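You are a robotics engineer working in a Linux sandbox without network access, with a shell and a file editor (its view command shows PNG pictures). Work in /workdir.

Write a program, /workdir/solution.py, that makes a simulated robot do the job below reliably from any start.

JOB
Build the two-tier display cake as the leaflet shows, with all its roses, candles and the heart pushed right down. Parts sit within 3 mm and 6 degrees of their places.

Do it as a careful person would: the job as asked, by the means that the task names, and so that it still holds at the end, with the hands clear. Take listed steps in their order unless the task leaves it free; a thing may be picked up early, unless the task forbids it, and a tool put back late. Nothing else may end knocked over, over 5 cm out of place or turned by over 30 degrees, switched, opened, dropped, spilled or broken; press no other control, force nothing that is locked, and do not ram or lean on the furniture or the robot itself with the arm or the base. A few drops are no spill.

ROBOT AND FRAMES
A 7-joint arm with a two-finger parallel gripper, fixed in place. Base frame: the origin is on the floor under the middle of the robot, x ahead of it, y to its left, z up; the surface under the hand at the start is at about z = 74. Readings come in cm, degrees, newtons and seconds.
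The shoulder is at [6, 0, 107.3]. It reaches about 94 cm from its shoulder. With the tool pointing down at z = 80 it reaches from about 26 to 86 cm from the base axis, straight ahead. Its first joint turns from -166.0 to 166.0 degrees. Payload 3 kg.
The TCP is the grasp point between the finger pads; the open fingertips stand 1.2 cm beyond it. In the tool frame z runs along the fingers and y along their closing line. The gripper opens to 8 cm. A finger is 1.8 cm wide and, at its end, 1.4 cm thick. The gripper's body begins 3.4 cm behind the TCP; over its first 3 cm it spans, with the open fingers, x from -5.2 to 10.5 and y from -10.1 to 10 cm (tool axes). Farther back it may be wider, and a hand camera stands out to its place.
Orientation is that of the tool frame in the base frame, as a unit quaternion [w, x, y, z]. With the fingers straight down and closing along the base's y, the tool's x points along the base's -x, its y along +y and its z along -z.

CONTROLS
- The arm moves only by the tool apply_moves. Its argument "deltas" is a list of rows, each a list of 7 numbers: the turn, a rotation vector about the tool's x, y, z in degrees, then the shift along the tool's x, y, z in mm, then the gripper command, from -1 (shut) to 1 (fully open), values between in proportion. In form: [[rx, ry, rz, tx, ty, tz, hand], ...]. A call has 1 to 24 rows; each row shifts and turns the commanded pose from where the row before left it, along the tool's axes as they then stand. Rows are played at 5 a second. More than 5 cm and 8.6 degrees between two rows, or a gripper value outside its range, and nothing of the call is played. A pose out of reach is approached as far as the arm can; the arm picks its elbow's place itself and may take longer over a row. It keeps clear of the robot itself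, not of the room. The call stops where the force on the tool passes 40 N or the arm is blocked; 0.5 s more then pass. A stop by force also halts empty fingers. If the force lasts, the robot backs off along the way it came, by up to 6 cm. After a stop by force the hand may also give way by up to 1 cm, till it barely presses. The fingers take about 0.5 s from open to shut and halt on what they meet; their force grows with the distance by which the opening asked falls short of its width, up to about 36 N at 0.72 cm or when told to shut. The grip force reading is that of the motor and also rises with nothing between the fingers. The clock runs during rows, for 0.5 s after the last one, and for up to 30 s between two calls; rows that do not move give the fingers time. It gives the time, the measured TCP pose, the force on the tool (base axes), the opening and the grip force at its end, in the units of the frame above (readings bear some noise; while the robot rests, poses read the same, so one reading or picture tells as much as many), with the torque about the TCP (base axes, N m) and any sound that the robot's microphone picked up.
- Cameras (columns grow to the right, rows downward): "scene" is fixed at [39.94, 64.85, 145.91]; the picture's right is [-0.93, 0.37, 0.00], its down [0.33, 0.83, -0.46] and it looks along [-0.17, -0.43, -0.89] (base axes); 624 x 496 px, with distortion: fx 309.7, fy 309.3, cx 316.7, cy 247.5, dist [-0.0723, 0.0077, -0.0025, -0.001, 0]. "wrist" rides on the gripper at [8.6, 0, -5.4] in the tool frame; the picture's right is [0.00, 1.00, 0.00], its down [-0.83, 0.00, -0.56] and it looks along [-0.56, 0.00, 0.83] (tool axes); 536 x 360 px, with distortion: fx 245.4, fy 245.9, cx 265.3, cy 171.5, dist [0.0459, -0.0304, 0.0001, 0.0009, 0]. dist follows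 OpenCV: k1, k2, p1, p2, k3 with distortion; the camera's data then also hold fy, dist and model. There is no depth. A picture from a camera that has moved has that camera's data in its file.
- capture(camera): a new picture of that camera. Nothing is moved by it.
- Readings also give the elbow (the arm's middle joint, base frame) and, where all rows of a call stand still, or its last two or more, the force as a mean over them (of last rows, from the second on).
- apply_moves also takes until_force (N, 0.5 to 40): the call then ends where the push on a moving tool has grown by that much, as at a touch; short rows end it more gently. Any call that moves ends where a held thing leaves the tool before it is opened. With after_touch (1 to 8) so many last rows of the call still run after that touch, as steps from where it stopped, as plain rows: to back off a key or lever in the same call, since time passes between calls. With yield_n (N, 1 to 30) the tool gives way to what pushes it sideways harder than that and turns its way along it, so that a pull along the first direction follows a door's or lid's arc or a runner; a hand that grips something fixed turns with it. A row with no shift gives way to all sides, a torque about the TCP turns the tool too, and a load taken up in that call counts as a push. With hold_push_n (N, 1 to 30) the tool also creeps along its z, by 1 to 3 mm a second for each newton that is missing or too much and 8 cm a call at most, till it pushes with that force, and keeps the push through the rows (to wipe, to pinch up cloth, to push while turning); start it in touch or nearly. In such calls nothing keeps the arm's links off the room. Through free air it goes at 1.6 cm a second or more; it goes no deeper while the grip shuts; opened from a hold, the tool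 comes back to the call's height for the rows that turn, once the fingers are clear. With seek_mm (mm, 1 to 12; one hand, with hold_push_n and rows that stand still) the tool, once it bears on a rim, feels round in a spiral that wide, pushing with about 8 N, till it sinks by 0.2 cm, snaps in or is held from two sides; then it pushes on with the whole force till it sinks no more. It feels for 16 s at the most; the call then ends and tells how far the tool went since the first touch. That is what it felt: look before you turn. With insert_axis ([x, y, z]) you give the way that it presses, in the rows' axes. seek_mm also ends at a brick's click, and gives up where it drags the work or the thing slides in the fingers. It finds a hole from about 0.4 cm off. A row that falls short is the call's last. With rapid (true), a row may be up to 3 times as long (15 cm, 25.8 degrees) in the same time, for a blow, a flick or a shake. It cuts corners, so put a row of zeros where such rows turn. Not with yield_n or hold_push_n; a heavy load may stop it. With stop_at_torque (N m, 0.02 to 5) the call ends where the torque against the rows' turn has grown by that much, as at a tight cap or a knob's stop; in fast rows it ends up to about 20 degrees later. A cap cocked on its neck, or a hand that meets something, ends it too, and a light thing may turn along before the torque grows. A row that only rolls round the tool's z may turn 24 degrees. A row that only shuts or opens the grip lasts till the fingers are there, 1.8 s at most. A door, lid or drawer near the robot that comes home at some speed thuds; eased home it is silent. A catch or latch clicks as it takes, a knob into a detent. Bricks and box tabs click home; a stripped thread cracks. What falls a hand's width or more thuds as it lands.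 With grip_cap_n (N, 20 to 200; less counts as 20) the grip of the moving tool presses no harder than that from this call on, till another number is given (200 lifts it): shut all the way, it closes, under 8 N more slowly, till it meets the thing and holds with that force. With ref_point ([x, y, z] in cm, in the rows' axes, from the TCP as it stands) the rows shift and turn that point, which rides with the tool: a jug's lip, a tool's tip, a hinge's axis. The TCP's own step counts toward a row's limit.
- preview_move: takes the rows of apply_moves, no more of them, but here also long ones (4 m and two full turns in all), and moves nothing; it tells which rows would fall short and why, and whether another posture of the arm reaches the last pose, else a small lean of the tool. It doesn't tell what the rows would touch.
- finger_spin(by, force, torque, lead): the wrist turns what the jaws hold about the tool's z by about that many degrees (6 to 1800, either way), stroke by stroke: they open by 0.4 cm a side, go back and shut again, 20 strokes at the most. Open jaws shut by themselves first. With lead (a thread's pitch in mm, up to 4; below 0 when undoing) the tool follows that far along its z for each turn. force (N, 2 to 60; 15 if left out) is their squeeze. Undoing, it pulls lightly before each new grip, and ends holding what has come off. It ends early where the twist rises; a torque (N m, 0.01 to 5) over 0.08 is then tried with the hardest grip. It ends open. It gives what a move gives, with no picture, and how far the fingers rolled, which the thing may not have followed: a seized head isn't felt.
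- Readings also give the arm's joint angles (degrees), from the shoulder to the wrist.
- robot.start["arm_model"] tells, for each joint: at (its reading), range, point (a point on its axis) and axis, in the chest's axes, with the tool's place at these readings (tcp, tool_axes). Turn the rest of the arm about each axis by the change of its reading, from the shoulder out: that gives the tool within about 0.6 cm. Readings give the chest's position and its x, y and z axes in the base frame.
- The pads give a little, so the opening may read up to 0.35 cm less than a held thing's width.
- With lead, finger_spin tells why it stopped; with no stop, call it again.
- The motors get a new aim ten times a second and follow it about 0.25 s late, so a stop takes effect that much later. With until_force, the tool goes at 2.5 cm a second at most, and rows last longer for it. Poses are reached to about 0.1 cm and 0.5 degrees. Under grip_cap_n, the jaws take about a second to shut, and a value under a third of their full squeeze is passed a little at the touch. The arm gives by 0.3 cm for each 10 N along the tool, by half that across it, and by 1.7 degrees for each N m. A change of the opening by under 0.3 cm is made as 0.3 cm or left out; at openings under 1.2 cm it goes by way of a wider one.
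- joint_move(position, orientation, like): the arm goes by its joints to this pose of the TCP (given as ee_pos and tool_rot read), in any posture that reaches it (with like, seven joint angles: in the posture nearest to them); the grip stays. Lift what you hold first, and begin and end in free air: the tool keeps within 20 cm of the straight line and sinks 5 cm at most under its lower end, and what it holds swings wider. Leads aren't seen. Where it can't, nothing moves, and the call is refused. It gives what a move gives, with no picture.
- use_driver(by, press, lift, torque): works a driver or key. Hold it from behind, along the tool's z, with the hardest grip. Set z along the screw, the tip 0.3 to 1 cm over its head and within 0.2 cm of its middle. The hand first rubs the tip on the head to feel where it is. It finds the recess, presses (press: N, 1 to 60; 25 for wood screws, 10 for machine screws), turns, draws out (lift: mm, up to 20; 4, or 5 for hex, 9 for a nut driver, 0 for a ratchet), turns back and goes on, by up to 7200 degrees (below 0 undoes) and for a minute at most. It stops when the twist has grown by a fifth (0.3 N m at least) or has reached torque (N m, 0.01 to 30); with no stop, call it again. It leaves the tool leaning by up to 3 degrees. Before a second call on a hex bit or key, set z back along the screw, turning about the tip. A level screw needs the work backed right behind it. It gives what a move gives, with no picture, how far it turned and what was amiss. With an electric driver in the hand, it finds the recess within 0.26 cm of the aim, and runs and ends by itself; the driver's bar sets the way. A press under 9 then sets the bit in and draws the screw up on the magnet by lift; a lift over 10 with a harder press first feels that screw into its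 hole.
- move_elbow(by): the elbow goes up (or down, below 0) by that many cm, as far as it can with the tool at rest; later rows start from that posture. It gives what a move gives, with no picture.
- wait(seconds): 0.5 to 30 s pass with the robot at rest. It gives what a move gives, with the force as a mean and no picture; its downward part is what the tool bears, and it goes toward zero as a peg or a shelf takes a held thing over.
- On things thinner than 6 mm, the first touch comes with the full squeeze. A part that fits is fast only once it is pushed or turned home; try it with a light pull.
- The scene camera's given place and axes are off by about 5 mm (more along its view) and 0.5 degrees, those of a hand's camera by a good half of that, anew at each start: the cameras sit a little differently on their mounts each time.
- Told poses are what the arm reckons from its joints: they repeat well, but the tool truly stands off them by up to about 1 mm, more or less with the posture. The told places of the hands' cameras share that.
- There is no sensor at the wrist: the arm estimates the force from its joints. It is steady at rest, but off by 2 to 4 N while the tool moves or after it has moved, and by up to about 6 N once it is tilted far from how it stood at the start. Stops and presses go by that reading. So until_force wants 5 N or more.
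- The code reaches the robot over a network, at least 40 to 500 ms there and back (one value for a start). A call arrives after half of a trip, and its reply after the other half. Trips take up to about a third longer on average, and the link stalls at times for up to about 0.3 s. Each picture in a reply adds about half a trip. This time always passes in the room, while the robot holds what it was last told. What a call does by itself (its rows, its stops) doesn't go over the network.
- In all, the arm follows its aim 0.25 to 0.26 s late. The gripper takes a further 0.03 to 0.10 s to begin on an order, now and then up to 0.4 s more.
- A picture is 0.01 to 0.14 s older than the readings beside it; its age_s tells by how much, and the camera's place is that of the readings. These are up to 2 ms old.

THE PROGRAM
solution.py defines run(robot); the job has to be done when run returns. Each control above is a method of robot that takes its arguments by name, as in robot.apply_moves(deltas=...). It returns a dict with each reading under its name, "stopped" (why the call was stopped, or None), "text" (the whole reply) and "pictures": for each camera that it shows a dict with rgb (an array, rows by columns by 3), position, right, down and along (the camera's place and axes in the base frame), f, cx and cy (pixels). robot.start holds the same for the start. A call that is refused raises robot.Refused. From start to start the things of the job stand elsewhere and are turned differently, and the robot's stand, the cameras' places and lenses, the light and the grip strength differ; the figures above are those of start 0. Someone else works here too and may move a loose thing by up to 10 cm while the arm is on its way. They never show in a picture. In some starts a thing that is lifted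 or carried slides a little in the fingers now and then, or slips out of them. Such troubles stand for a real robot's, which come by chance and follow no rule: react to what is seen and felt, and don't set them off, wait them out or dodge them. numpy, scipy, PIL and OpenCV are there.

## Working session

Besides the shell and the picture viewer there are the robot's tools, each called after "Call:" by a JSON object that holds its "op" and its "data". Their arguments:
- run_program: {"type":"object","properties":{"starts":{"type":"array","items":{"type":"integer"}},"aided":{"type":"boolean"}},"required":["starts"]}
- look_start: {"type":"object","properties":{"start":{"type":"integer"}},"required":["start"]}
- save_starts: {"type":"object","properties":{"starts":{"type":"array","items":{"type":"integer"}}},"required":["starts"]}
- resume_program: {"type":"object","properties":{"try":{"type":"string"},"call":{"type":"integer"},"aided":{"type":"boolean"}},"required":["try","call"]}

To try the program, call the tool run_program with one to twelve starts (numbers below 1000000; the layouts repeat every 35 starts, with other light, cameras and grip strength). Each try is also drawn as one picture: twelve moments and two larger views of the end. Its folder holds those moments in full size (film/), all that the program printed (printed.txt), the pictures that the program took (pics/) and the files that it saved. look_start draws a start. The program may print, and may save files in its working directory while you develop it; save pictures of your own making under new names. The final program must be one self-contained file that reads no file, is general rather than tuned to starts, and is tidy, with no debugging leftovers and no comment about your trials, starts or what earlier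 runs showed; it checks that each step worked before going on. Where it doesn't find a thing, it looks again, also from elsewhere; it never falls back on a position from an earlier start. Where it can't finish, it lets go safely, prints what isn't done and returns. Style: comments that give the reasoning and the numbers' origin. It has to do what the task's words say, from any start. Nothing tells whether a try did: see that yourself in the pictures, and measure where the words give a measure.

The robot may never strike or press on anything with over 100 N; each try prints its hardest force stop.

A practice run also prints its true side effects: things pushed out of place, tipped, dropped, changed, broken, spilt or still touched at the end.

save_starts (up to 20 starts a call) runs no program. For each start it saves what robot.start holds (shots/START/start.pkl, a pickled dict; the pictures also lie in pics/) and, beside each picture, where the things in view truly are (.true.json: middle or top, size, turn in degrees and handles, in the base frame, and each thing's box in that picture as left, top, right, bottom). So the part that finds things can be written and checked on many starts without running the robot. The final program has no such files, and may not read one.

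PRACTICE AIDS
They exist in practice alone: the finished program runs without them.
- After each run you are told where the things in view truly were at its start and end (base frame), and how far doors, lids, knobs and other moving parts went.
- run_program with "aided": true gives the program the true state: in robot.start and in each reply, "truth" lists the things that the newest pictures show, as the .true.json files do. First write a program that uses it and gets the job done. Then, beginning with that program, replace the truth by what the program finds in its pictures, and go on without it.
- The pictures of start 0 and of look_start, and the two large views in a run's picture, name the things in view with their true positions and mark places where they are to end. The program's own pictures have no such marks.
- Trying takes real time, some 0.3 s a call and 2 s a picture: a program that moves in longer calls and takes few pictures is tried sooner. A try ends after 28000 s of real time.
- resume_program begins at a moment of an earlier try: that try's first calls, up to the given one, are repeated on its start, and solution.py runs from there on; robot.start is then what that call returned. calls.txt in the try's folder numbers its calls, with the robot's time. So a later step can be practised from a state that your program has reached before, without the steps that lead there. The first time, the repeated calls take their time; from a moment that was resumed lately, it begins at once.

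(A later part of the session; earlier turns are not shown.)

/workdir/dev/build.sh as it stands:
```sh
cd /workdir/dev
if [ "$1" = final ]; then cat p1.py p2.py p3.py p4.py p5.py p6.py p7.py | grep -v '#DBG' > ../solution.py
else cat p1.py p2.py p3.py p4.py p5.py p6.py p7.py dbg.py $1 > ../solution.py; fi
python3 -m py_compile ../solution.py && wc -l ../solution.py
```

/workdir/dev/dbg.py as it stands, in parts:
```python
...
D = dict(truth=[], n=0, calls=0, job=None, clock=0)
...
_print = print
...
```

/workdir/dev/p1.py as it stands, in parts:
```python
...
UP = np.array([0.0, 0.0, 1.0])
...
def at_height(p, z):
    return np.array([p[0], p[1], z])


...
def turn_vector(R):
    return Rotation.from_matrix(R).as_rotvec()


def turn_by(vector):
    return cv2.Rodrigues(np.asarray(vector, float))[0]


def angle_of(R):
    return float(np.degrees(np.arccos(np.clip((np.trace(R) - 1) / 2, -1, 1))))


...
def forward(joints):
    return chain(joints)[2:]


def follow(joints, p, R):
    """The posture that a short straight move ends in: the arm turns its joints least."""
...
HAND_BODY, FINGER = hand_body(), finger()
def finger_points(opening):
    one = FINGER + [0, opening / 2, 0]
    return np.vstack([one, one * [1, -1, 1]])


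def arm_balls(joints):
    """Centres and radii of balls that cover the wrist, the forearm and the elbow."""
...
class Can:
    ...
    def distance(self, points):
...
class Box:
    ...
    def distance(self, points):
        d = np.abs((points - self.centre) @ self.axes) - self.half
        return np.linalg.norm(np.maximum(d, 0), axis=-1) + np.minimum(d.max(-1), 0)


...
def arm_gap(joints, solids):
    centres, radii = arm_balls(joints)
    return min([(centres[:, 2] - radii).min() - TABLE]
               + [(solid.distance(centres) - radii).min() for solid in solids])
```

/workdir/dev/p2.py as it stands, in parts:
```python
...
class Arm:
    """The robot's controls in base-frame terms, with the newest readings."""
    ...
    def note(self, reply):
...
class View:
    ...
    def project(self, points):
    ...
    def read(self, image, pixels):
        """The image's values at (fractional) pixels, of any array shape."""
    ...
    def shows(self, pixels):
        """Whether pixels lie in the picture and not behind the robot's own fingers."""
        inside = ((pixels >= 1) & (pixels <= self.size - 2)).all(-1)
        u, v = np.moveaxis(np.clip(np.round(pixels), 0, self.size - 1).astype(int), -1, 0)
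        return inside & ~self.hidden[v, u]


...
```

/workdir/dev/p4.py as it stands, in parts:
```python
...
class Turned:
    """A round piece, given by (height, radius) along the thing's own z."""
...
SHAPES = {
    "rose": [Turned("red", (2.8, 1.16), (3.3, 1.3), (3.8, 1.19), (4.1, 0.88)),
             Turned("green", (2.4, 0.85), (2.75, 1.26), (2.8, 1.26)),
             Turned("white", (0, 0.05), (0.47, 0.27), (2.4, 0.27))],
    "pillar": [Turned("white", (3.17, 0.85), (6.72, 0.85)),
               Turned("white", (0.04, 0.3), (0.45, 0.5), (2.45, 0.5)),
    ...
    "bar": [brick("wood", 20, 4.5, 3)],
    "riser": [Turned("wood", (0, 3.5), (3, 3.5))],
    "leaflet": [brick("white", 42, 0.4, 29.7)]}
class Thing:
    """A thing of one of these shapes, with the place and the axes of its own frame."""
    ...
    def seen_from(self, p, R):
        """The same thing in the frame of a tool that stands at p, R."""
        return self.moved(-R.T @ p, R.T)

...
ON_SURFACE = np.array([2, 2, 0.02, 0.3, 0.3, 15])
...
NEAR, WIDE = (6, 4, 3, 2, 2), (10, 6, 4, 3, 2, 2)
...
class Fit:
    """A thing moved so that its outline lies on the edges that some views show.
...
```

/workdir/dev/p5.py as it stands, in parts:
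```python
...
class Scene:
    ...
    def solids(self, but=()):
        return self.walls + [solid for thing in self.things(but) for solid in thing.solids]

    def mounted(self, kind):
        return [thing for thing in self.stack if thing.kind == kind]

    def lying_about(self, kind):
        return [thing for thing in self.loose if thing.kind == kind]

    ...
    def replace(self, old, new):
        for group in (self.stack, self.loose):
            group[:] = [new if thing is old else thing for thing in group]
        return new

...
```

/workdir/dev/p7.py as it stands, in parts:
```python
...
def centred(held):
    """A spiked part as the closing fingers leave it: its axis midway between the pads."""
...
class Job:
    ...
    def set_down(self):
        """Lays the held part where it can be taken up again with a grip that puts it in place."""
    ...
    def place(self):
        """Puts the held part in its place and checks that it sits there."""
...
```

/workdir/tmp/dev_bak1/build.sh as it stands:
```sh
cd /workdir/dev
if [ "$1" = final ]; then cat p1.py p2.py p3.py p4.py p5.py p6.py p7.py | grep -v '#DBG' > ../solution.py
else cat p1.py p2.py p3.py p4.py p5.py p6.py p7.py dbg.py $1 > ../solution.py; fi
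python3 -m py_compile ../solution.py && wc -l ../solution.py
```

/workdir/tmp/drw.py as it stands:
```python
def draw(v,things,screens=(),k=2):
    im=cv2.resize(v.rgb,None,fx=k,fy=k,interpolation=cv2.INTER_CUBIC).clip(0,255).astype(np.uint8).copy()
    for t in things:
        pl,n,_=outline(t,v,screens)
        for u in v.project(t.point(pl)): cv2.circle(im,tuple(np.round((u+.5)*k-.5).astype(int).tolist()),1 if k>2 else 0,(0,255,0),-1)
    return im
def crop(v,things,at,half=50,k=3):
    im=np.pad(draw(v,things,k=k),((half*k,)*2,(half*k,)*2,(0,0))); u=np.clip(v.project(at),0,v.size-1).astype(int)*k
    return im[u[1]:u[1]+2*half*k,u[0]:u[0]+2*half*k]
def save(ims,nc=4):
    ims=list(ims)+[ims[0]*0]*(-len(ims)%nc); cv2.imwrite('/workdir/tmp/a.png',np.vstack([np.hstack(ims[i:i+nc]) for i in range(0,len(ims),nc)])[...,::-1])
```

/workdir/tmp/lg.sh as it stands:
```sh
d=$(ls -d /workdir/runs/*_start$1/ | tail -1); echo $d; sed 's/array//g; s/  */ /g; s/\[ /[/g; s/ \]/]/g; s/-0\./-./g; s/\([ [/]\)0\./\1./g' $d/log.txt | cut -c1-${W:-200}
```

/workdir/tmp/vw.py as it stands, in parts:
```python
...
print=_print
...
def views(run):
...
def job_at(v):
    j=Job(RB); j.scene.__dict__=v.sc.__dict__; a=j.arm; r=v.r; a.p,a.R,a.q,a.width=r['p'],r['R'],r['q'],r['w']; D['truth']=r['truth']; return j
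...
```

View /workdir/tmp/a.png

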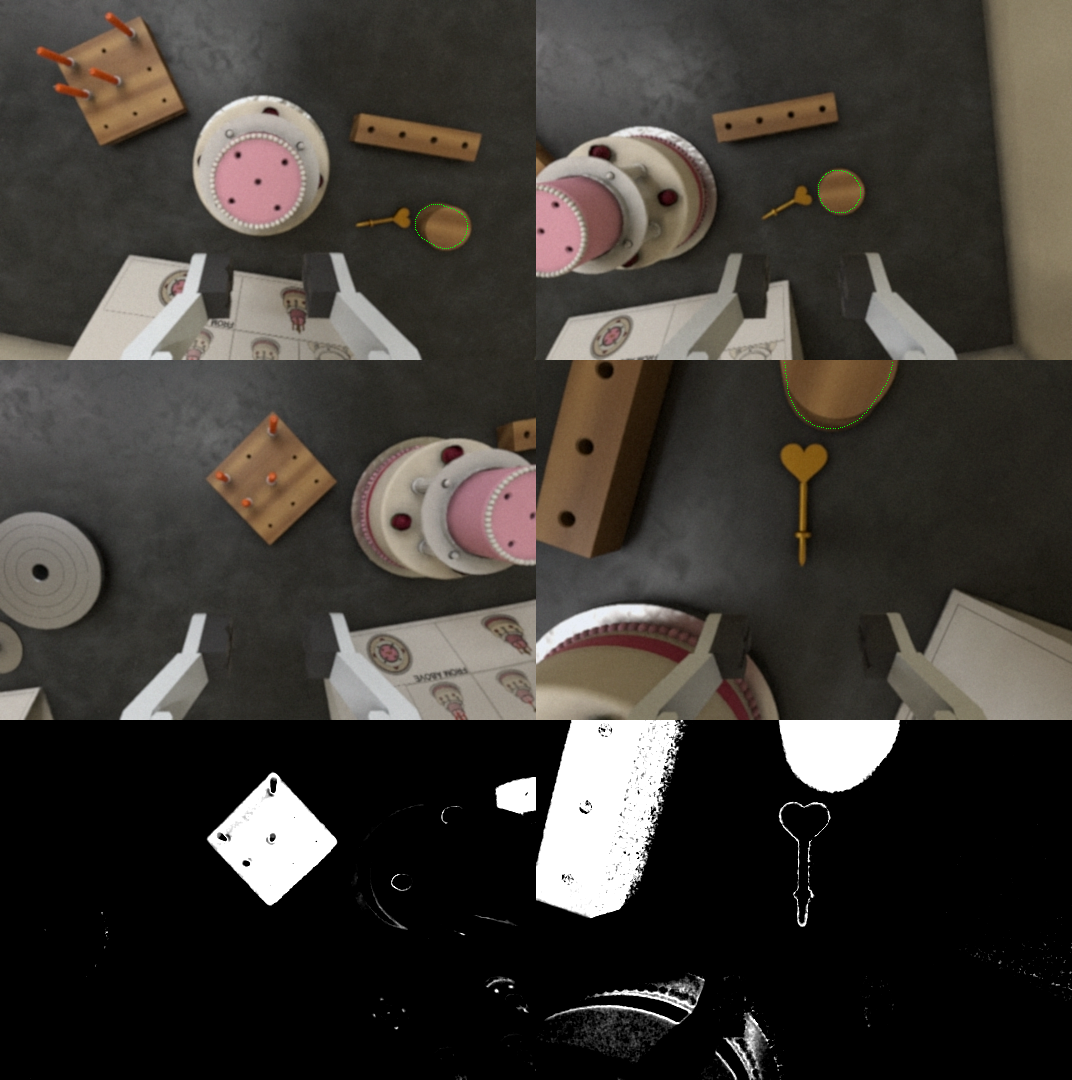

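```bash
cd /workdir; export OMP_NUM_THREADS=1; cat > tmp/q3.py <<'EOF'
exec(open('/workdir/tmp/vw.py').read().split("if __name__")[0])
for run in ['054_start94','054_start93','054_start95','054_start96','053_start79','053_start84','053_start86','053_start88','053_start91']:
    V=views(run); p0=[t for v in V for t in v.sc.lying_about('plate')][0].p
    vs=[v for v in V if v.sc.mounted('plate') and v.shows(v.project(at_height(p0,75.5)[None]))[0] and dist(v.place,p0)<48 and v.place[2]>88]
    vs=sorted(vs,key=lambda v:dist(v.place,p0))[:5]; out=[]
    for r in (3.5,3.65,3.8,3.95,4.1):
        for h in (2.6,3,3.4):
            SHAPES['riser']=[Turned('wood',(0,r),(h,r))]
            f=Fit(Thing('riser',at_height(p0,74)),vs,ON_SURFACE,vs[-1].sc.solids(vs[-1].sc.lying_about('riser')),WIDE); out.append((round(f.support+f.contrast,2),r,h,np.round(f.thing.p-p0,1)[:2].tolist()))
    print(run,len(vs),sorted(out)[::-1][:3])
EOF
python3 tmp/q3.py 2>&1 | sed 's/np.float64//g'
```

```text
054_start94 5 [((1.56), 3.8, 3, [-0.0, 0.2]), ((1.36), 3.95, 2.6, [-0.1, 0.3]), ((1.11), 3.8, 3.4, [-0.0, 0.2])]
054_start93 5 [((1.82), 3.8, 3, [-0.1, -0.0]), ((1.64), 3.95, 2.6, [-0.1, 0.1]), ((1.5), 3.8, 3.4, [-0.0, -0.2])]
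054_start95 5 [((1.82), 3.8, 3, [-0.3, 1.3]), ((1.79), 3.95, 2.6, [-0.4, 1.4]), ((1.31), 3.65, 3.4, [-0.3, 1.1])]
054_start96 4 [((1.78), 3.8, 3, [-0.1, -0.0]), ((1.72), 3.95, 2.6, [-0.1, 0.1]), ((1.59), 3.8, 3.4, [-0.0, -0.1])]
053_start79 3 [((1.82), 3.8, 3, [0.0, -0.1]), ((1.62), 3.95, 2.6, [-0.1, 0.1]), ((1.62), 3.65, 3.4, [0.1, -0.3])]
053_start84 1 [((1.89), 3.95, 2.6, [-0.1, 0.1]), ((1.87), 3.8, 3, [-0.0, -0.1]), ((1.59), 3.8, 3.4, [0.2, -0.3])]
Traceback (most recent call last):
  File "/workdir/tmp/q3.py", line 9, in <module>
    f=Fit(Thing('riser',at_height(p0,74)),vs,ON_SURFACE,vs[-1].sc.solids(vs[-1].sc.lying_about('riser')),WIDE); out.append((round(f.support+f.contrast,2),r,h,np.round(f.thing.p-p0,1)[:2].tolist()))
                                                        ~~^^^^
IndexError: list index out of range
```

```bash
cd /workdir; export OMP_NUM_THREADS=1; sed -i 's/"riser": \[Turned("wood", (0, 3.5), (3, 3.5))\]/"riser": [Turned("wood", (0, 3.8), (3, 3.8))]/' dev/p4.py; grep -n '"riser": \[T' dev/p4.py; cat > tmp/q4.py <<'EOF'
exec(open('/workdir/tmp/vw.py').read().split("if __name__")[0])
V=views('054_start94'); v=V[124]; r=v.r; q=r['q']; print(q, r['p'], r['w'])
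for dz in (0,-2.5,-5,3,6):
    p=r['p']+dz*UP; q1=follow(q,p,r['R']); B=HAND_BODY@r['R'].T+p; c,rad=arm_balls(q1); row=[]
    for t in v.sc.stack:
        if t.kind in('plate','tier','cake'):
            d=np.min([s.distance(B) for s in t.solids],0); e=np.min([s.distance(c)-rad for s in t.solids],0)
            row.append((t.kind,round(d.min(),2),HAND_BODY[d.argmin()].round(1).tolist(),round(e.min(),2),int(e.argmin())))
    print(dz,row)
EOF
python3 tmp/q4.py | sed 's/np.float64//g'; sed -n '563,578p' runs/054_start94/calls.txt | tr '\n' ';'; ls runs/054_start94/film
```

```text
68:    "riser": [Turned("wood", (0, 3.8), (3, 3.8))],
[ -17.6   50.     5.1   84.5   27.6   47.2 -104.6] [ 76.95 -11.71  80.54] 4.55
0 [('cake', (2.68), [-2.2, 9.2, -3.4], (12.22), 0), ('plate', (3.64), [-2.4, 10.1, -5.0], (9.98), 7), ('tier', (6.21), [-2.4, 10.1, -5.0], (6.78), 7)]
-2.5 [('cake', (1.29), [-2.3, 9.7, -4.2], (10.63), 0), ('plate', (4.22), [-2.7, 10.1, -7.3], (7.96), 7), ('tier', (6.79), [-2.7, 10.1, -7.3], (5.22), 7)]
-5 [('cake', (1.03), [-2.4, 10.1, -5.0], (9.12), 4), ('plate', (4.81), [-3.1, 10.1, -10.5], (5.98), 7), ('tier', (7.38), [-3.0, 10.1, -9.7], (3.86), 7)]
3 [('cake', (5.28), [0.0, 9.2, -3.4], (14.39), 0), ('plate', (3.62), [-2.3, 9.7, -4.2], (12.45), 7), ('tier', (6.02), [-2.4, 10.1, -5.0], (8.83), 7)]
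6 [('cake', (7.9), [1.5, 9.2, -3.4], (16.76), 0), ('plate', (4.72), [-2.2, 9.2, -3.4], (14.42), 0), ('tier', (6.02), [-2.4, 10.1, -5.0], (11.0), 7)]
563 1140.8 s apply_moves;564 1141.9 s apply_moves;565 1142.8 s apply_moves;566 1145.0 s apply_moves;567 1146.5 s apply_moves;568 1148.2 s apply_moves;569 1150.3 s apply_moves;570 1159.6 s apply_moves;571 1165.0 s joint_move;572 1167.0 s apply_moves;573 1169.1 s apply_moves;574 1173.0 s apply_moves;575 1174.5 s apply_moves;576 1175.4 s apply_moves;577 1176.7 s apply_moves;578 1179.0 s apply_moves;00_0s.png
01_54s.png
02_104s.png
03_168s.png
04_266s.png
05_416s.png
06_650s.png
07_803s.png
08_1005s.png
09_1242s.png
10_1530s.png
11_1736s.png
```

```bash
cd /workdir; export OMP_NUM_THREADS=1; sed -n 1,125p dev/p2.py; cat > tmp/q5.py <<'EOF'
exec(open('/workdir/tmp/vw.py').read().split("if __name__")[0])
V=views('054_start94'); v=V[124]; j=job_at(v); a,sc=j.arm,j.scene
h=sc.lying_about('heart')[0]; sc.loose.remove(h); sc.held=centred(h.seen_from(a.p-5*UP,a.R)); a.width=3.41
top=[s for t in sc.stack if t.kind in('plate','tier') for s in t.solids]
def rep(tag,qs):
    hb=[min((s.distance(HAND_BODY@R.T+p).min(),i) for s in top) for i,(p,R) in enumerate(map(forward,qs))]
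    fg=[min((s.distance(np.vstack([finger_points(a.width),sc.held.corners])@R.T+p).min(),i) for s in top) for i,(p,R) in enumerate(map(forward,qs))]
    ag=[(arm_gap(q,top),i) for i,q in enumerate(qs)]
    print(tag,forward(qs[-1])[0],'body',np.round(min(hb),1),'fing',np.round(min(fg),1),'arm',np.round(min(ag),1),'n',len(qs),qs[-1].round())
def glide(p,R=None,**k):
    R=a.R if R is None else R; vec=turn_vector(a.R.T@R); qs=[a.q]
    for t in np.linspace(0,1,21)[1:]: qs.append(follow(qs[-1],a.p+(p-a.p)*t,a.R@turn_by(vec*t)))
    rep('glide',qs); a.p,a.R,a.q=p,R,qs[-1]; return True
def sw(g):
    rep('swing',list(np.linspace(a.q,g,21))); a.q=g; a.p,a.R=forward(g); return True
a.glide=glide; a.swing_to=sw; a.feel=lambda *x,**k: glide(a.p-1.5*UP); a.set_opening=lambda o:0; j.let_go=lambda p: glide(a.p+5*UP)
j.set_down(); print(V[125].r['p'],V[125].r['q'])
EOF
python3 tmp/q5.py | sed 's/np.float64//g'
```

```text
# --------------------------------------------------------------------------------------
# The arm
# --------------------------------------------------------------------------------------

class Setback(Exception):
    """A step did not go as planned; the job looks again and tries anew."""


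class Arm:
    """The robot's controls in base-frame terms, with the newest readings."""

    def __init__(self, robot):
        self.robot = robot
        self.opening = 8.0
        self.note(robot.start)

    def note(self, reply):
        self.p = np.array(reply["ee_pos"], float)
        w, x, y, z = reply["tool_rot"]
        self.R = Rotation.from_quat([x, y, z, w]).as_matrix()
        self.q = np.array(reply["joint angles"], float)
        self.width = float(reply["gripper_width"])
        self.force = np.array(reply.get("mean force") or reply["wrist_force"], float)  #DBG
        self.stopped = reply.get("stopped")

    def play(self, rows, **options):
        """Plays rows of (turn, shift); tells whether they all ran."""
        hand = self.opening / 4 - 1
        rows = [[float(v) for v in row] + [float(hand)] for row in rows]
        for first in range(0, len(rows), 24):
            self.note(self.robot.apply_moves(deltas=rows[first:first + 24], **options))
            if self.stopped:
                return False
        return True

    def must(self, arrived):
        if not arrived:
            raise Setback("the arm was stopped: %s" % self.stopped)

    def glide(self, p, R=None, pace=3.0, turn_pace=6.0, ease=True, **options):
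        """A straight move at `pace` cm and `turn_pace` degrees a row at most."""
        start, origin = self.p, self.R
        vector = np.zeros(3) if R is None else turn_vector(origin.T @ R)
        count = max(dist(p, start) / pace, np.degrees(np.linalg.norm(vector)) / turn_pace, 1)
        # Easing makes the fastest row 1.5 times the mean. Each call, of 24 rows at most, ends
        # at rest, so a long move is eased call by call.
        ease = ease and count > 1
        count *= 1.5 if ease else 1
        calls = int(np.ceil(count / 24))
        t = np.linspace(0, 1, int(np.ceil(count / calls)) + 1)
        t = t * t * (3 - 2 * t) if ease else t
        for call in range(calls):
            shares = (call + t) / calls
            rows = [[*np.degrees(vector * step),
                     *(10 * step * (p - start) @ origin @ turn_by(vector * share))]
                    for share, step in zip(shares, np.diff(shares))]
            if not self.play(rows, **options):
                return False
        return True

    def shift(self, by, **options):
        return self.glide(self.p + by, **options)

    def settle(self, p, R):
        """Takes out what a move left over (poses are reached to about 0.1 cm, 0.5 degrees)."""
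        for _ in range(2):
            if dist(p, self.p) < 0.03 and angle_of(self.R.T @ R) < 0.3:
                break
            self.glide(p, R, pace=0.5, turn_pace=2)

    def feel(self, by, force=5.0, pace=0.1):
        """Moves slowly until something pushes back; tells whether it did.

        The force reading errs by up to 4 N on the move, so a touch counts only if it repeats.
        """
        goal, R, last = self.p + by, self.R, None
        for _ in range(5):
            if self.glide(goal, R, pace=pace, ease=False, until_force=force):
                return False
            if force > 8 or (last is not None and dist(self.p, last) < 0.12):
                break
            last = self.p
        return True

    def swing_to(self, posture):
        p, R = forward(posture)
        x, y, z, w = Rotation.from_matrix(R).as_quat()
        self.note(self.robot.joint_move(position=[float(v) for v in p],
                                        orientation=[float(v) for v in (w, x, y, z)],
                                        like=[float(v) for v in posture]))
        return not self.stopped

    def set_opening(self, opening):
        self.opening = float(np.clip(opening, 0, 8))
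        self.play([[0] * 6] * 2)

    def squeeze(self, newtons=200):
        self.opening = 0.0
        self.play([[0] * 6] * 3, grip_cap_n=newtons)


# --------------------------------------------------------------------------------------
# Pictures
# --------------------------------------------------------------------------------------

def ramp(values, zero, one):
    return np.clip((values - zero) / (one - zero), 0, 1)


def colour_classes(rgb):
    """How much each pixel looks like each colour of the kit, from 0 to 1.

    The bounds lie halfway between the colours' log ratios, red/green and green/blue: wood
    (0.3, 0.35), gold (0.3, 1.1), orange (0.9, 1.5), pink (0.35, -0.05), red (1.3, -0.4).
    """
    red, green, blue = np.moveaxis(np.log(cv2.GaussianBlur(rgb, (0, 0), 0.6) + 4), -1, 0)
    warm, yellow = red - green, green - blue
    golden = yellow - 1.3 * warm
    classes = {
        # Graded, since the table's sheen comes near to a shaded white.
        "white": (ramp(green, np.log(55), np.log(200)) * ramp(np.abs(warm), 0.24, 0.14)
                  * ramp(yellow, 0.4, 0.25)),
        "wood": (ramp(warm, 0.12, 0.22) * ramp(warm, 0.7, 0.55) * ramp(yellow, 0.08, 0.2)
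glide [ 76.94 -11.71 100.54] body [3.5 1. ] fing [7.9 5. ] arm [6.8 0. ] n 21 [-17.  33.   4.  83.  24.  64. -96.]
swing [73.17 31.16 90.23] body [3.1 9. ] fing [ 6.3 10. ] arm [11.6  9. ] n 21 [ 56.  55. -40.  73.   9.  63.  94.]
glide [68.5  28.99 81.65] body [15.8 20. ] fing [14.2 19. ] arm [16.1 20. ] n 21 [ 61.  55. -39.  90.  10.  49.  96.]
glide [68.5  28.99 77.15] body [15.8  0. ] fing [14.2  0. ] arm [11.6 20. ] n 21 [ 60.  60. -37.  88.  11.  46.  97.]
glide [68.5  28.99 75.65] body [16.7  0. ] fing [16.7  0. ] arm [10.1 20. ] n 21 [ 59.  61. -37.  87.  12.  45.  97.]
glide [68.5  28.99 75.71] body [17.1 11. ] fing [17.6 11. ] arm [10.1  0. ] n 21 [ 59.  61. -37.  87.  12.  45.  97.]
  set down [-23.16   6.28   0.85] tilt 93 cost 6.7
glide [68.5  28.99 80.75] body [15.9 20. ] fing [14.6 20. ] arm [10.2  0. ] n 21 [ 61.  56. -39.  89.  10.  48.  96.]
[73.37 21.17 92.28] [ 20.1  46.8 -13.3  70.6  33.5  80.6  48.7]
```

```bash
cd /workdir; cat > solution.py <<'EOF'
def run(robot):
    print(robot.start["joint angles"], robot.start["ee_pos"])
    r = robot.capture(camera="scene")
    print([(u["name"], u["centre"]) for u in r.get("truth", []) if u["name"] in ("separator plate", "top tier")])
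EOF
```

```text
(no output)
```

Call:
{"op": "resume_program", "data": {"try": "054_start94", "call": 571, "aided": true}}

```text
start 94: the program ran to its end; ended at 1163 s after 1 calls; force stops 1, the hardest at 40 N; side effects: dc top is still touched; dc heart is still touched; picture: runs/055_start94/film.png
truly, at the start (base frame, cm): cake pillar middle [37.9, 22.4, 75.1], turned 12.0 degrees; sugar rose middle [47.0, -20.9, 76.7], turned -57.0 degrees; cake pillar middle [60.3, 18.0, 75.1], turned 179.0 degrees; sugar rose middle [49.9, -25.2, 76.7], turned -57.0 degrees; cake pillar middle [43.7, 13.2, 75.1], turned 96.0 degrees; sugar rose middle [52.7, -29.6, 76.7], turned -57.0 degrees; cake pillar middle [45.8, 36.4, 75.1], turned -153.0 degrees; sugar rose middle [51.4, -18.0, 76.7], turned -57.0 degrees; separator plate middle [68.7, 35.0, 77.6], turned -69.0 degrees; top tier middle [75.3, 18.8, 76.7], turned -90.0 degrees; heart topper middle [79.4, -6.1, 74.6], turned 10.0 degrees; cake candle middle [54.2, -22.4, 78.9], turned -57.0 degrees; cake candle middle [57.1, -26.7, 78.9], turned -57.0 degrees; cake candle middle [55.8, -15.2, 78.9], turned -57.0 degrees; cake candle middle [58.6, -19.5, 78.9], turned -57.0 degrees; pillar block middle [54.6, 26.5, 75.5], turned -90.0 degrees
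truly, at the end (base frame, cm): cake pillar middle [59.2, -2.4, 83.9], turned 169.0 degrees; sugar rose middle [55.9, 2.0, 81.9], turned 44.0 degrees; cake pillar middle [68.0, -2.3, 83.9], turned -123.0 degrees; sugar rose middle [63.6, -5.8, 81.9], turned -47.0 degrees; separator plate middle [63.5, 2.2, 87.8], turned -180.0 degrees; top tier middle [63.6, 2.3, 90.3], turned 179.0 degrees; heart topper middle [82.2, 7.6, 91.0], turned -83.0 degrees; cake candle middle [54.2, -22.3, 78.9], turned -57.0 degrees; cake candle middle [57.1, -26.7, 78.9], turned -57.0 degrees; cake candle middle [47.0, -20.8, 78.9], turned -68.0 degrees; cake candle middle [52.8, -29.5, 78.9], turned -176.0 degrees; leaflet middle [93.5, 2.0, 87.3], turned -90.0 degrees; display cake middle [63.6, 2.0, 78.1], turned -90.0 degrees; plate riser middle [68.7, 35.0, 75.5], turned -89.0 degrees; pillar block middle [54.6, 26.5, 75.5], turned -90.0 degrees; decoration block middle [54.2, -22.3, 75.5], turned -57.0 degrees
[22.5, 32.9, -17.4, 104.2, 19.6, 21.9, -11.7] [77.93, 7.15, 92.35]
[('separator plate', [63.5, 2.2, 87.8]), ('top tier', [63.6, 2.3, 90.3])]
```

Call:
{"op": "resume_program", "data": {"try": "054_start94", "call": 570, "aided": true}}

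```text
start 94: the program ran to its end; ended at 1160 s after 1 calls; force stops 0; side effects: dc heart is still touched; picture: runs/056_start94/film.png
truly, at the start (base frame, cm): cake pillar middle [37.9, 22.4, 75.1], turned 12.0 degrees; sugar rose middle [47.0, -20.9, 76.7], turned -57.0 degrees; cake pillar middle [60.3, 18.0, 75.1], turned 179.0 degrees; sugar rose middle [49.9, -25.2, 76.7], turned -57.0 degrees; cake pillar middle [43.7, 13.2, 75.1], turned 96.0 degrees; sugar rose middle [52.7, -29.6, 76.7], turned -57.0 degrees; cake pillar middle [45.8, 36.4, 75.1], turned -153.0 degrees; sugar rose middle [51.4, -18.0, 76.7], turned -57.0 degrees; separator plate middle [68.7, 35.0, 77.6], turned -69.0 degrees; top tier middle [75.3, 18.8, 76.7], turned -90.0 degrees; heart topper middle [79.4, -6.1, 74.6], turned 10.0 degrees; cake candle middle [54.2, -22.4, 78.9], turned -57.0 degrees; cake candle middle [57.1, -26.7, 78.9], turned -57.0 degrees; cake candle middle [55.8, -15.2, 78.9], turned -57.0 degrees; cake candle middle [58.6, -19.5, 78.9], turned -57.0 degrees; pillar block middle [54.6, 26.5, 75.5], turned -90.0 degrees
truly, at the end (base frame, cm): cake pillar middle [68.1, 6.4, 83.9], turned -29.0 degrees; sugar rose middle [71.5, 2.0, 81.9], turned -112.0 degrees; cake pillar middle [59.3, -2.4, 83.9], turned 170.0 degrees; sugar rose middle [55.9, 2.0, 81.9], turned 44.0 degrees; cake pillar middle [68.0, -2.4, 83.9], turned -128.0 degrees; sugar rose middle [63.6, -5.8, 81.9], turned -47.0 degrees; separator plate middle [63.7, 2.0, 87.8], turned -180.0 degrees; top tier middle [63.8, 2.1, 90.3], turned 180.0 degrees; heart topper middle [78.1, -7.5, 99.4], turned -17.0 degrees; cake candle middle [54.2, -22.3, 78.9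], turned -57.0 degrees; cake candle middle [57.1, -26.7, 78.9], turned -57.0 degrees; cake candle middle [47.0, -20.8, 78.9], turned -68.0 degrees; cake candle middle [52.8, -29.5, 78.9], turned -176.0 degrees; leaflet middle [93.5, 2.0, 87.3], turned -90.0 degrees; display cake middle [63.6, 2.0, 78.1], turned -90.0 degrees; decoration block middle [54.2, -22.3, 75.5], turned -57.0 degrees
[-18.7, 32.7, 5.1, 83.6, 24.0, 63.8, -96.1] [76.81, -11.65, 100.63]
[('separator plate', [63.7, 2.0, 87.8]), ('top tier', [63.8, 2.1, 90.3])]
```

```bash
cd /workdir; bash tmp/lg.sh 94 | head -1; d=runs/054_start94; grep -n 'posture off\|swing ends\|refused\|new route' $d/log.txt | awk -F: '$1>280 && $1<420' | cut -c1-200 | head; grep -n '^124/' $d/log.txt | cut -c1-200; ls runs/055_start94 runs/055_start94/film; cat runs/055_start94/calls.txt | tail -4
```

```text
/workdir/runs/056_start94/
402:155/699     refused 0 [ 11.7  -0.3  -0.9 131.9 -37.4  41.  -91.7] [  66.94   10.53  -56.67  125.68  132.3    -4.45 -117.13] it found no way there; nothing moved
407:157/712     posture off by 13 False
408:157/712     new route
305:124/563   confirm heart 0.93/0.85/143 [-0.06  0.   -0.01] e[0.02 0.05 0.03] t92/93 y-0.2
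306:124/568   grip w 3.41 [-0.08 -0.    0.05] [ 0.16  1.49 -0.66]
307:124/577   set down [-23.15   6.31   0.72] tilt 92 cost 6.8
runs/055_start94:
calls.txt
film
film.png
pics
printed.txt
solution.py

runs/055_start94/film:
00_0s.png
01_48s.png
02_84s.png
03_137s.png
04_200s.png
05_280s.png
06_395s.png
07_554s.png
08_722s.png
09_894s.png
10_1061s.png
11_1163s.png
569 1150.2 s apply_moves
570 1159.5 s apply_moves
571 1162.6 s joint_move
572 1162.9 s capturesed: can't read /workdir/runs/056_start94//log.txt: No such file or directory
```

```bash
cd /workdir; cat > dev/x11.py <<'EOF'

def _run(robot):
    arm = Arm(robot); arm.opening = 0
    def go(q):
        p, R = forward(q); x, y, z, w = Rotation.from_matrix(R).as_quat(); q0 = arm.q
        t0 = robot.capture(camera="wrist")["clock"]
        try: r = robot.joint_move(position=[float(v) for v in p], orientation=[float(v) for v in (w, x, y, z)], like=[float(v) for v in q])
        except robot.Refused as e: return _print("refused", e)
        arm.note(r); _print("%.2f s" % (r["clock"] - t0), (q - q0).round(), "off %.1f" % np.abs(arm.q - q).max(), r["stopped"], r["text"][:110] if not D.get("t") else ""); D["t"] = 1
    a, b = arm.q.copy(), np.array([56, 55, -40, 73, 9, 63, 94.])
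    up = np.array([0, -22, 0, 0, 0, 0, 0])
    go(a + up); go(b + up); go(a + up); go((a + b) / 2 + up); go(b + up); go(b + up - [0, 0, 0, 0, 0, 0, 190]); go(b + up); go(b); go(a)
def verdict(robot): pass
EOF
bash dev/build.sh x11.py
```

```text
2724 ../solution.py
```

Call:
{"op": "resume_program", "data": {"try": "054_start94", "call": 570}}

```text
start 94: the program ran to its end; ended at 1160 s after 1 calls; force stops 0; side effects: dc heart is still touched; picture: runs/057_start94/film.png
truly, at the start (base frame, cm): cake pillar middle [37.9, 22.4, 75.1], turned 12.0 degrees; sugar rose middle [47.0, -20.9, 76.7], turned -57.0 degrees; cake pillar middle [60.3, 18.0, 75.1], turned 179.0 degrees; sugar rose middle [49.9, -25.2, 76.7], turned -57.0 degrees; cake pillar middle [43.7, 13.2, 75.1], turned 96.0 degrees; sugar rose middle [52.7, -29.6, 76.7], turned -57.0 degrees; cake pillar middle [45.8, 36.4, 75.1], turned -153.0 degrees; sugar rose middle [51.4, -18.0, 76.7], turned -57.0 degrees; separator plate middle [68.7, 35.0, 77.6], turned -69.0 degrees; top tier middle [75.3, 18.8, 76.7], turned -90.0 degrees; heart topper middle [79.4, -6.1, 74.6], turned 10.0 degrees; cake candle middle [54.2, -22.4, 78.9], turned -57.0 degrees; cake candle middle [57.1, -26.7, 78.9], turned -57.0 degrees; cake candle middle [55.8, -15.2, 78.9], turned -57.0 degrees; cake candle middle [58.6, -19.5, 78.9], turned -57.0 degrees; pillar block middle [54.6, 26.5, 75.5], turned -90.0 degrees
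truly, at the end (base frame, cm): cake pillar middle [68.1, 6.4, 83.9], turned -29.0 degrees; sugar rose middle [71.5, 2.0, 81.9], turned -112.0 degrees; cake pillar middle [59.3, -2.4, 83.9], turned 170.0 degrees; sugar rose middle [55.9, 2.0, 81.9], turned 44.0 degrees; cake pillar middle [68.0, -2.4, 83.9], turned -128.0 degrees; sugar rose middle [63.6, -5.8, 81.9], turned -47.0 degrees; separator plate middle [63.7, 2.0, 87.8], turned -180.0 degrees; top tier middle [63.8, 2.1, 90.3], turned 180.0 degrees; heart topper middle [78.1, -7.5, 99.6], turned -18.0 degrees; cake candle middle [54.2, -22.3, 78.9], turned -57.0 degrees; cake candle middle [57.1, -26.7, 78.9], turned -57.0 degrees; cake candle middle [47.0, -20.8, 78.9], turned -68.0 degrees; cake candle middle [52.8, -29.5, 78.9], turned -176.0 degrees; leaflet middle [93.5, 2.0, 87.3], turned -90.0 degrees; display cake middle [63.6, 2.0, 78.1], turned -90.0 degrees; decoration block middle [54.2, -22.3, 75.5], turned -57.0 degrees
CRASH ['File "solution.py", line 2723, in _run', 'File "solution.py", line 2717, in go'] KeyError: 'clock'
```

```bash
cd /workdir; python3 - <<'EOF'
s=open('dev/x11.py').read()
s=s.replace('t0 = robot.capture(camera="wrist")["clock"]','t0 = D.get("t", robot.start["clock"])').replace('if not D.get("t") else ""); D["t"] = 1','if not D.get("t") else ""); D["t"] = r["clock"]')
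open('dev/x11.py','w').write(s)
EOF
bash dev/build.sh x11.py
```

```text
2724 ../solution.py
```

Call:
{"op": "resume_program", "data": {"try": "054_start94", "call": 570}}

```text
start 94: the program ran to its end; ended at 1188 s after 9 calls; force stops 0; side effects: dc heart is still touched; picture: runs/058_start94/film.png
truly, at the start (base frame, cm): cake pillar middle [37.9, 22.4, 75.1], turned 12.0 degrees; sugar rose middle [47.0, -20.9, 76.7], turned -57.0 degrees; cake pillar middle [60.3, 18.0, 75.1], turned 179.0 degrees; sugar rose middle [49.9, -25.2, 76.7], turned -57.0 degrees; cake pillar middle [43.7, 13.2, 75.1], turned 96.0 degrees; sugar rose middle [52.7, -29.6, 76.7], turned -57.0 degrees; cake pillar middle [45.8, 36.4, 75.1], turned -153.0 degrees; sugar rose middle [51.4, -18.0, 76.7], turned -57.0 degrees; separator plate middle [68.7, 35.0, 77.6], turned -69.0 degrees; top tier middle [75.3, 18.8, 76.7], turned -90.0 degrees; heart topper middle [79.4, -6.1, 74.6], turned 10.0 degrees; cake candle middle [54.2, -22.4, 78.9], turned -57.0 degrees; cake candle middle [57.1, -26.7, 78.9], turned -57.0 degrees; cake candle middle [55.8, -15.2, 78.9], turned -57.0 degrees; cake candle middle [58.6, -19.5, 78.9], turned -57.0 degrees; pillar block middle [54.6, 26.5, 75.5], turned -90.0 degrees
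truly, at the end (base frame, cm): cake pillar middle [70.2, -1.1, 83.9], turned -53.0 degrees; sugar rose middle [72.0, -6.4, 81.9], turned -133.0 degrees; cake pillar middle [59.0, -6.3, 83.9], turned 150.0 degrees; sugar rose middle [57.3, -1.1, 81.9], turned 24.0 degrees; cake pillar middle [67.2, -9.3, 83.9], turned -144.0 degrees; sugar rose middle [62.0, -11.0, 81.9], turned -67.0 degrees; separator plate middle [64.6, -3.8, 87.8], turned 159.0 degrees; top tier middle [64.5, -3.8, 90.3], turned 116.0 degrees; heart topper middle [77.8, -7.6, 99.3], turned -14.0 degrees; cake candle middle [54.2, -22.3, 78.9], turned -57.0 degrees; cake candle middle [57.1, -26.7, 78.9], turned -57.0 degrees; cake candle middle [47.0, -20.9, 78.9], turned -68.0 degrees; cake candle middle [52.8, -29.5, 78.9], turned -176.0 degrees; display cake middle [64.6, -3.7, 78.1], turned -110.0 degrees; leaflet middle [93.5, 2.0, 87.3], turned -90.0 degrees; decoration block middle [54.2, -22.3, 75.5], turned -57.0 degrees
2.30 s [  0. -22.   0.   0.   0.   0.   0.] off 0.8 None clock: 1161.8
ee_pos: [74.28, -10.86, 127.61]
tool_rot: [0.276, -0.589, 0.759, -0.032]
wrist_force: [-0.8, 1.7
6.10 s [ 75.  22. -46. -10. -15.  -1. 190.] off 2.8 None 
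5.40 s [ -73.  -22.   42.   11.   17.    1. -191.] off 3.2 None 
3.20 s [ 35.  11. -19.  -5.  -8.  -1.  95.] off 2.1 None 
3.20 s [ 39.  11. -25.  -5.  -7.  -1.  95.] off 3.1 None 
refused it found no way there; nothing moved
1.10 s [ 2.  1. -3.  0.  2. -0. -0.] off 2.9 None 
1.60 s [ 2. 23. -3.  0.  2. -0. -1.] off 1.3 None 
5.40 s [ -74.  -22.   44.   11.   16.    1. -191.] off 1.4 None
```

```bash
cd /workdir; cat > dev/x11.py <<'EOF'

def _run(robot):
    arm = Arm(robot)
    def go(q):
        p, R = forward(q); x, y, z, w = Rotation.from_matrix(R).as_quat(); q0 = arm.q
        t0 = D.get("t", robot.start["clock"])
        try: r = robot.joint_move(position=[float(v) for v in p], orientation=[float(v) for v in (w, x, y, z)], like=[float(v) for v in q])
        except robot.Refused as e: return _print("refused", e)
        arm.note(r); _print("%.2f s" % (r["clock"] - t0), (q - q0).round(), "off %.1f" % np.abs(arm.q - q).max(), r["stopped"], r["text"].replace("\n", "; ") if not D.get("t") else ""); D["t"] = r["clock"]
    a, b = np.array([-18.7, 32.7, 5.1, 83.6, 24.0, 63.8, -96.1]), np.array([56, 55, -40, 73, 9, 63, 94.])
    go(a); go(b)
def verdict(robot): pass
EOF
bash dev/build.sh x11.py; OMP_NUM_THREADS=1 python3 - <<'EOF'
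exec(open('/workdir/tmp/vw.py').read().split("if __name__")[0])
a, b = np.array([-18.7, 32.7, 5.1, 83.6, 24.0, 63.8, -96.1]), np.array([56, 55, -40, 73, 9, 63, 94.])
for t in np.linspace(0,1,6):
    p,R=forward(a+(b-a)*t); print(t,p,R[:,2],R[:,0])
p,R=forward(np.array([22.5, 32.9, -17.4, 104.2, 19.6, 21.9, -11.7])); print(p,R[:,2],R[:,0])
R0,R1=forward(a)[1],forward(b)[1]; print(angle_of(R0.T@R1), (R0@turn_by(0.45*turn_vector(R0.T@R1))).T)
EOF
```

```text
2723 ../solution.py
0.0 [ 76.76 -11.67 100.66] [ 0.14  0.39 -0.91] [-0.3  -0.86 -0.41]
0.2 [77.82 -3.85 96.03] [ 0.02  0.28 -0.96] [-0.75 -0.63 -0.2 ]
0.4 [77.96  4.13 92.45] [-0.05  0.13 -0.99] [-0.98 -0.22  0.02]
0.6000000000000001 [77.35 12.34 90.23] [-0.05 -0.05 -1.  ] [-0.96  0.26  0.04]
0.8 [75.98 21.04 89.58] [ 0.01 -0.23 -0.97] [-0.74  0.66 -0.16]
1.0 [73.54 30.56 90.59] [ 0.15 -0.38 -0.91] [-0.33  0.85 -0.41]
[77.92  7.17 92.4 ] [ 0.39  0.03 -0.92] [-0.92 -0.07 -0.39]
139.7626729812496 [[-0.9  -0.13 -0.41]
 [-0.14  0.99  0.01]
 [ 0.41  0.06 -0.91]]
```

Call:
{"op": "run_program", "data": {"starts": [94], "aided": true}}

```text
start 94: the program ran to its end; ended at 9 s after 2 calls; force stops 0; side effects: none; picture: runs/059_start94/film.png
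truly, at the start (base frame, cm): cake pillar middle [37.9, 22.4, 75.1], turned 12.0 degrees; sugar rose middle [47.0, -20.9, 76.7], turned -57.0 degrees; cake pillar middle [60.3, 18.0, 75.1], turned 179.0 degrees; sugar rose middle [49.9, -25.2, 76.7], turned -57.0 degrees; cake pillar middle [43.7, 13.2, 75.1], turned 96.0 degrees; sugar rose middle [52.7, -29.6, 76.7], turned -57.0 degrees; cake pillar middle [45.8, 36.4, 75.1], turned -153.0 degrees; sugar rose middle [51.4, -18.0, 76.7], turned -57.0 degrees; separator plate middle [68.7, 35.0, 77.6], turned -69.0 degrees; top tier middle [75.3, 18.8, 76.7], turned -90.0 degrees; heart topper middle [79.4, -6.1, 74.6], turned 10.0 degrees; cake candle middle [54.2, -22.4, 78.9], turned -57.0 degrees; cake candle middle [57.1, -26.7, 78.9], turned -57.0 degrees; cake candle middle [55.8, -15.2, 78.9], turned -57.0 degrees; cake candle middle [58.6, -19.5, 78.9], turned -57.0 degrees; pillar block middle [54.6, 26.5, 75.5], turned -90.0 degrees
truly, at the end (base frame, cm): cake pillar middle [37.9, 22.4, 75.1], turned 12.0 degrees; sugar rose middle [47.0, -20.9, 76.7], turned -57.0 degrees; cake pillar middle [60.3, 18.0, 75.1], turned 179.0 degrees; sugar rose middle [49.9, -25.2, 76.7], turned -57.0 degrees; cake pillar middle [43.7, 13.2, 75.1], turned 96.0 degrees; sugar rose middle [52.7, -29.6, 76.7], turned -57.0 degrees; cake pillar middle [45.8, 36.4, 75.1], turned -153.0 degrees; sugar rose middle [51.4, -18.0, 76.7], turned -57.0 degrees; separator plate middle [68.7, 35.0, 77.6], turned -69.0 degrees; top tier middle [75.3, 18.8, 76.7], turned -90.0 degrees; heart topper middle [79.4, -6.1, 74.6], turned 10.0 degrees; cake candle middle [54.2, -22.4, 78.9], turned -57.0 degrees; cake candle middle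 [57.1, -26.7, 78.9], turned -57.0 degrees; cake candle middle [55.8, -15.2, 78.9], turned -57.0 degrees; cake candle middle [58.6, -19.5, 78.9], turned -57.0 degrees; pillar block middle [54.6, 26.5, 75.5], turned -90.0 degrees
3.70 s [ -47.   44.    5.  -57.   24.   13. -124.] off 0.9 None clock: 3.7; ee_pos: [76.79, -11.72, 100.65]; tool_rot: [0.172, -0.566, 0.797, 0.123]; wrist_force: [0.7, 2.1, -0.1]; wrist_torque: [-0.25, 0.16, 0.06]; gripper_width: 8.0; grip_force: 0.1; joint angles: [-19.5, 32.8, 6.0, 83.6, 23.7, 63.7, -95.8]; elbow: [28.92, -7.21, 129.4]; chest position: [-0.01, 0.0, 107.31]; chest axes: [[1.0, -0.0001, 0.0], [0.0001, 1.0, 0.0], [0.0, 0.0, 1.0]]
5.40 s [ 76.  22. -46. -11. -15.  -1. 190.] off 2.4 None
```

```bash
cd /workdir; ls runs/059_start94/film runs/059_start94/pics; cat runs/059_start94/calls.txt
```

```text
runs/059_start94/film:
00_0s.png
01_0s.png
02_0s.png
03_9s.png
04_9s.png
05_9s.png
06_9s.png
07_9s.png
08_9s.png
09_9s.png
10_9s.png
11_9s.png

runs/059_start94/pics:
000_scene.json
000_scene.png
000_wrist.json
000_wrist.png
1 3.7 s joint_move
2 9.1 s joint_move
```

View /workdir/runs/059_start94/film.png

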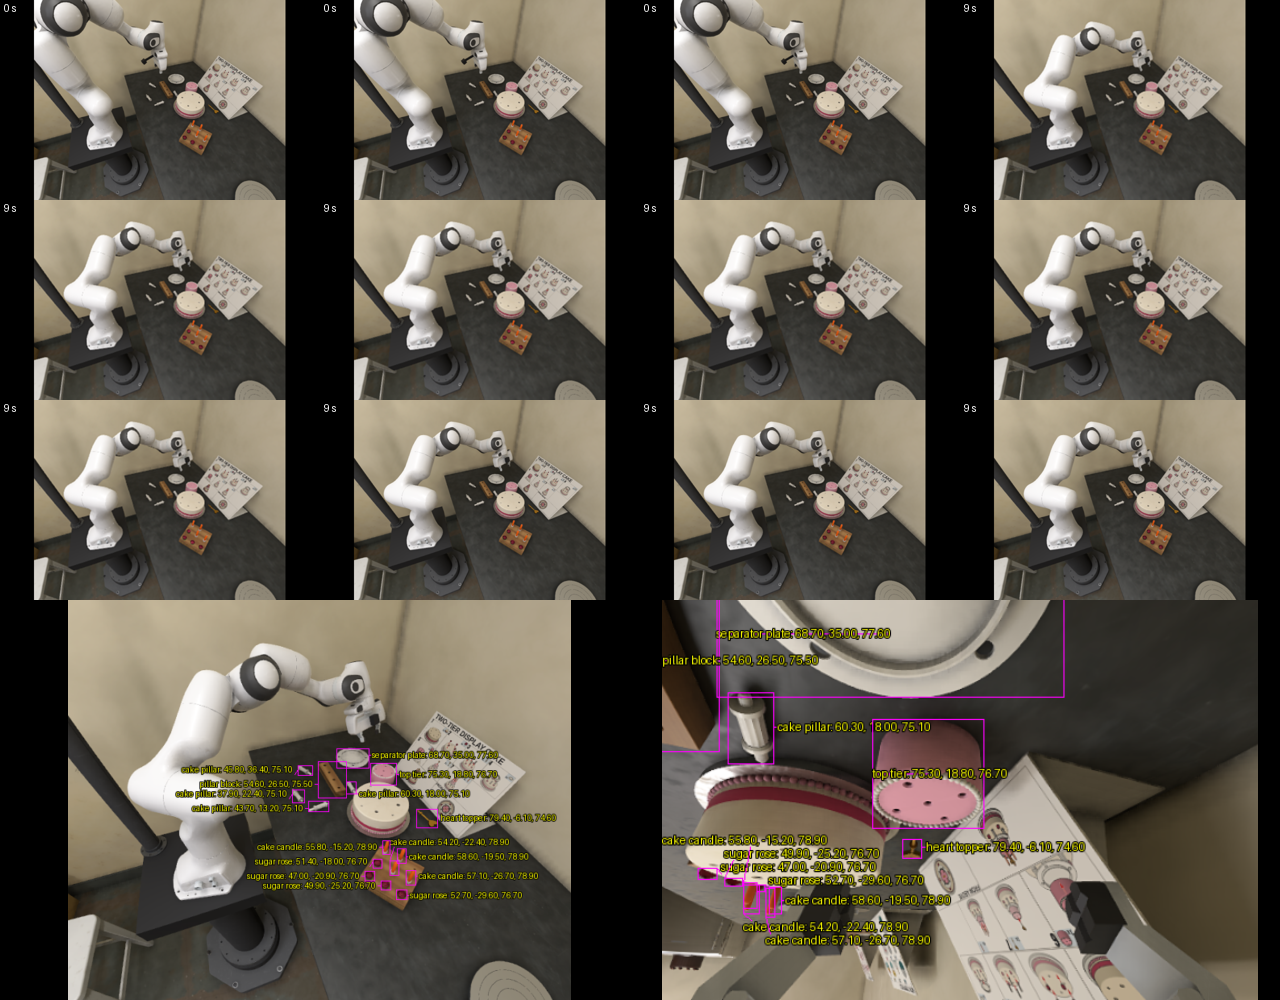

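```bash
cd /workdir; grep -h 'refused' runs/05[1-4]*/log.txt runs/04[6-9]*/log.txt | sed 's/  */ /g; s/\.[0-9]*//g; s/it found no way there; nothing moved//' | awk '{$1="";print}' | sed 's/^ *[0-9]* *refused/refused/' | sort -k2,2n | uniq | awk '{c[$2]++; if (c[$2]<=5) print}' | cut -c1-120; grep -h 'refused' runs/05[1-4]*/log.txt | sed 's/.*refused \([0-9]\).*/\1/' | sort | uniq -c; cat runs/053*/calls.txt | grep -c joint_move
```

```text
refused 0 [ -38 2 25 146 4 4 -187] [-19 30 -1 99 2 64 4]
refused 0 [ -40 1 30 147 -10 3 -169] [ -0 18 0 121 0 39 67]
refused 0 [ -6 -6 6 142 -33 23 -121] [ 28 4 -23 128 122 -1 -118]
refused 0 [ -8 8 -12 118 34 58 69] [ 4 3 -3 129 116 -0 -115]
refused 0 [ 11 -0 -0 131 -37 41 -91] [ 66 10 -56 125 132 -4 -117]
refused 1 [ -72 13 44 138 129 -22 -109] [-44 26 23 102 67 39 -47]
refused 1 [ -8 6 -1 123 74 28 -21] [ 4 3 -3 129 116 -0 -115]
refused 1 [ 110 43 -13 95 -5 32 -109] [ 125 41 -32 114 23 -5 -166]
refused 1 [ 27 8 18 135 1 9 -186] [ 23 16 11 127 42 39 -74]
refused 1 [ 28 21 -18 112 -54 69 -89 ] [ 52 8 -30 143 -125 48 -201]
refused 2 [ -72 13 44 138 129 -22 -109] [-58 20 33 120 98 8 -78]
refused 2 [ 115 41 -20 105 3 13 -134 ] [ 125 41 -32 114 23 -5 -166]
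refused 2 [ 37 -7 -46 164 106 -11 -90] [ 27 4 -35 142 80 14 -66 ]
refused 2 [ 39 -6 -53 160 123 -11 -111] [ 28 4 -41 139 93 14 -82 ]
refused 3 [ 119 41 -26 110 10 3 -147] [ 125 41 -32 114 23 -5 -166]
     29 0
     21 1
      4 2
      1 3
758
```

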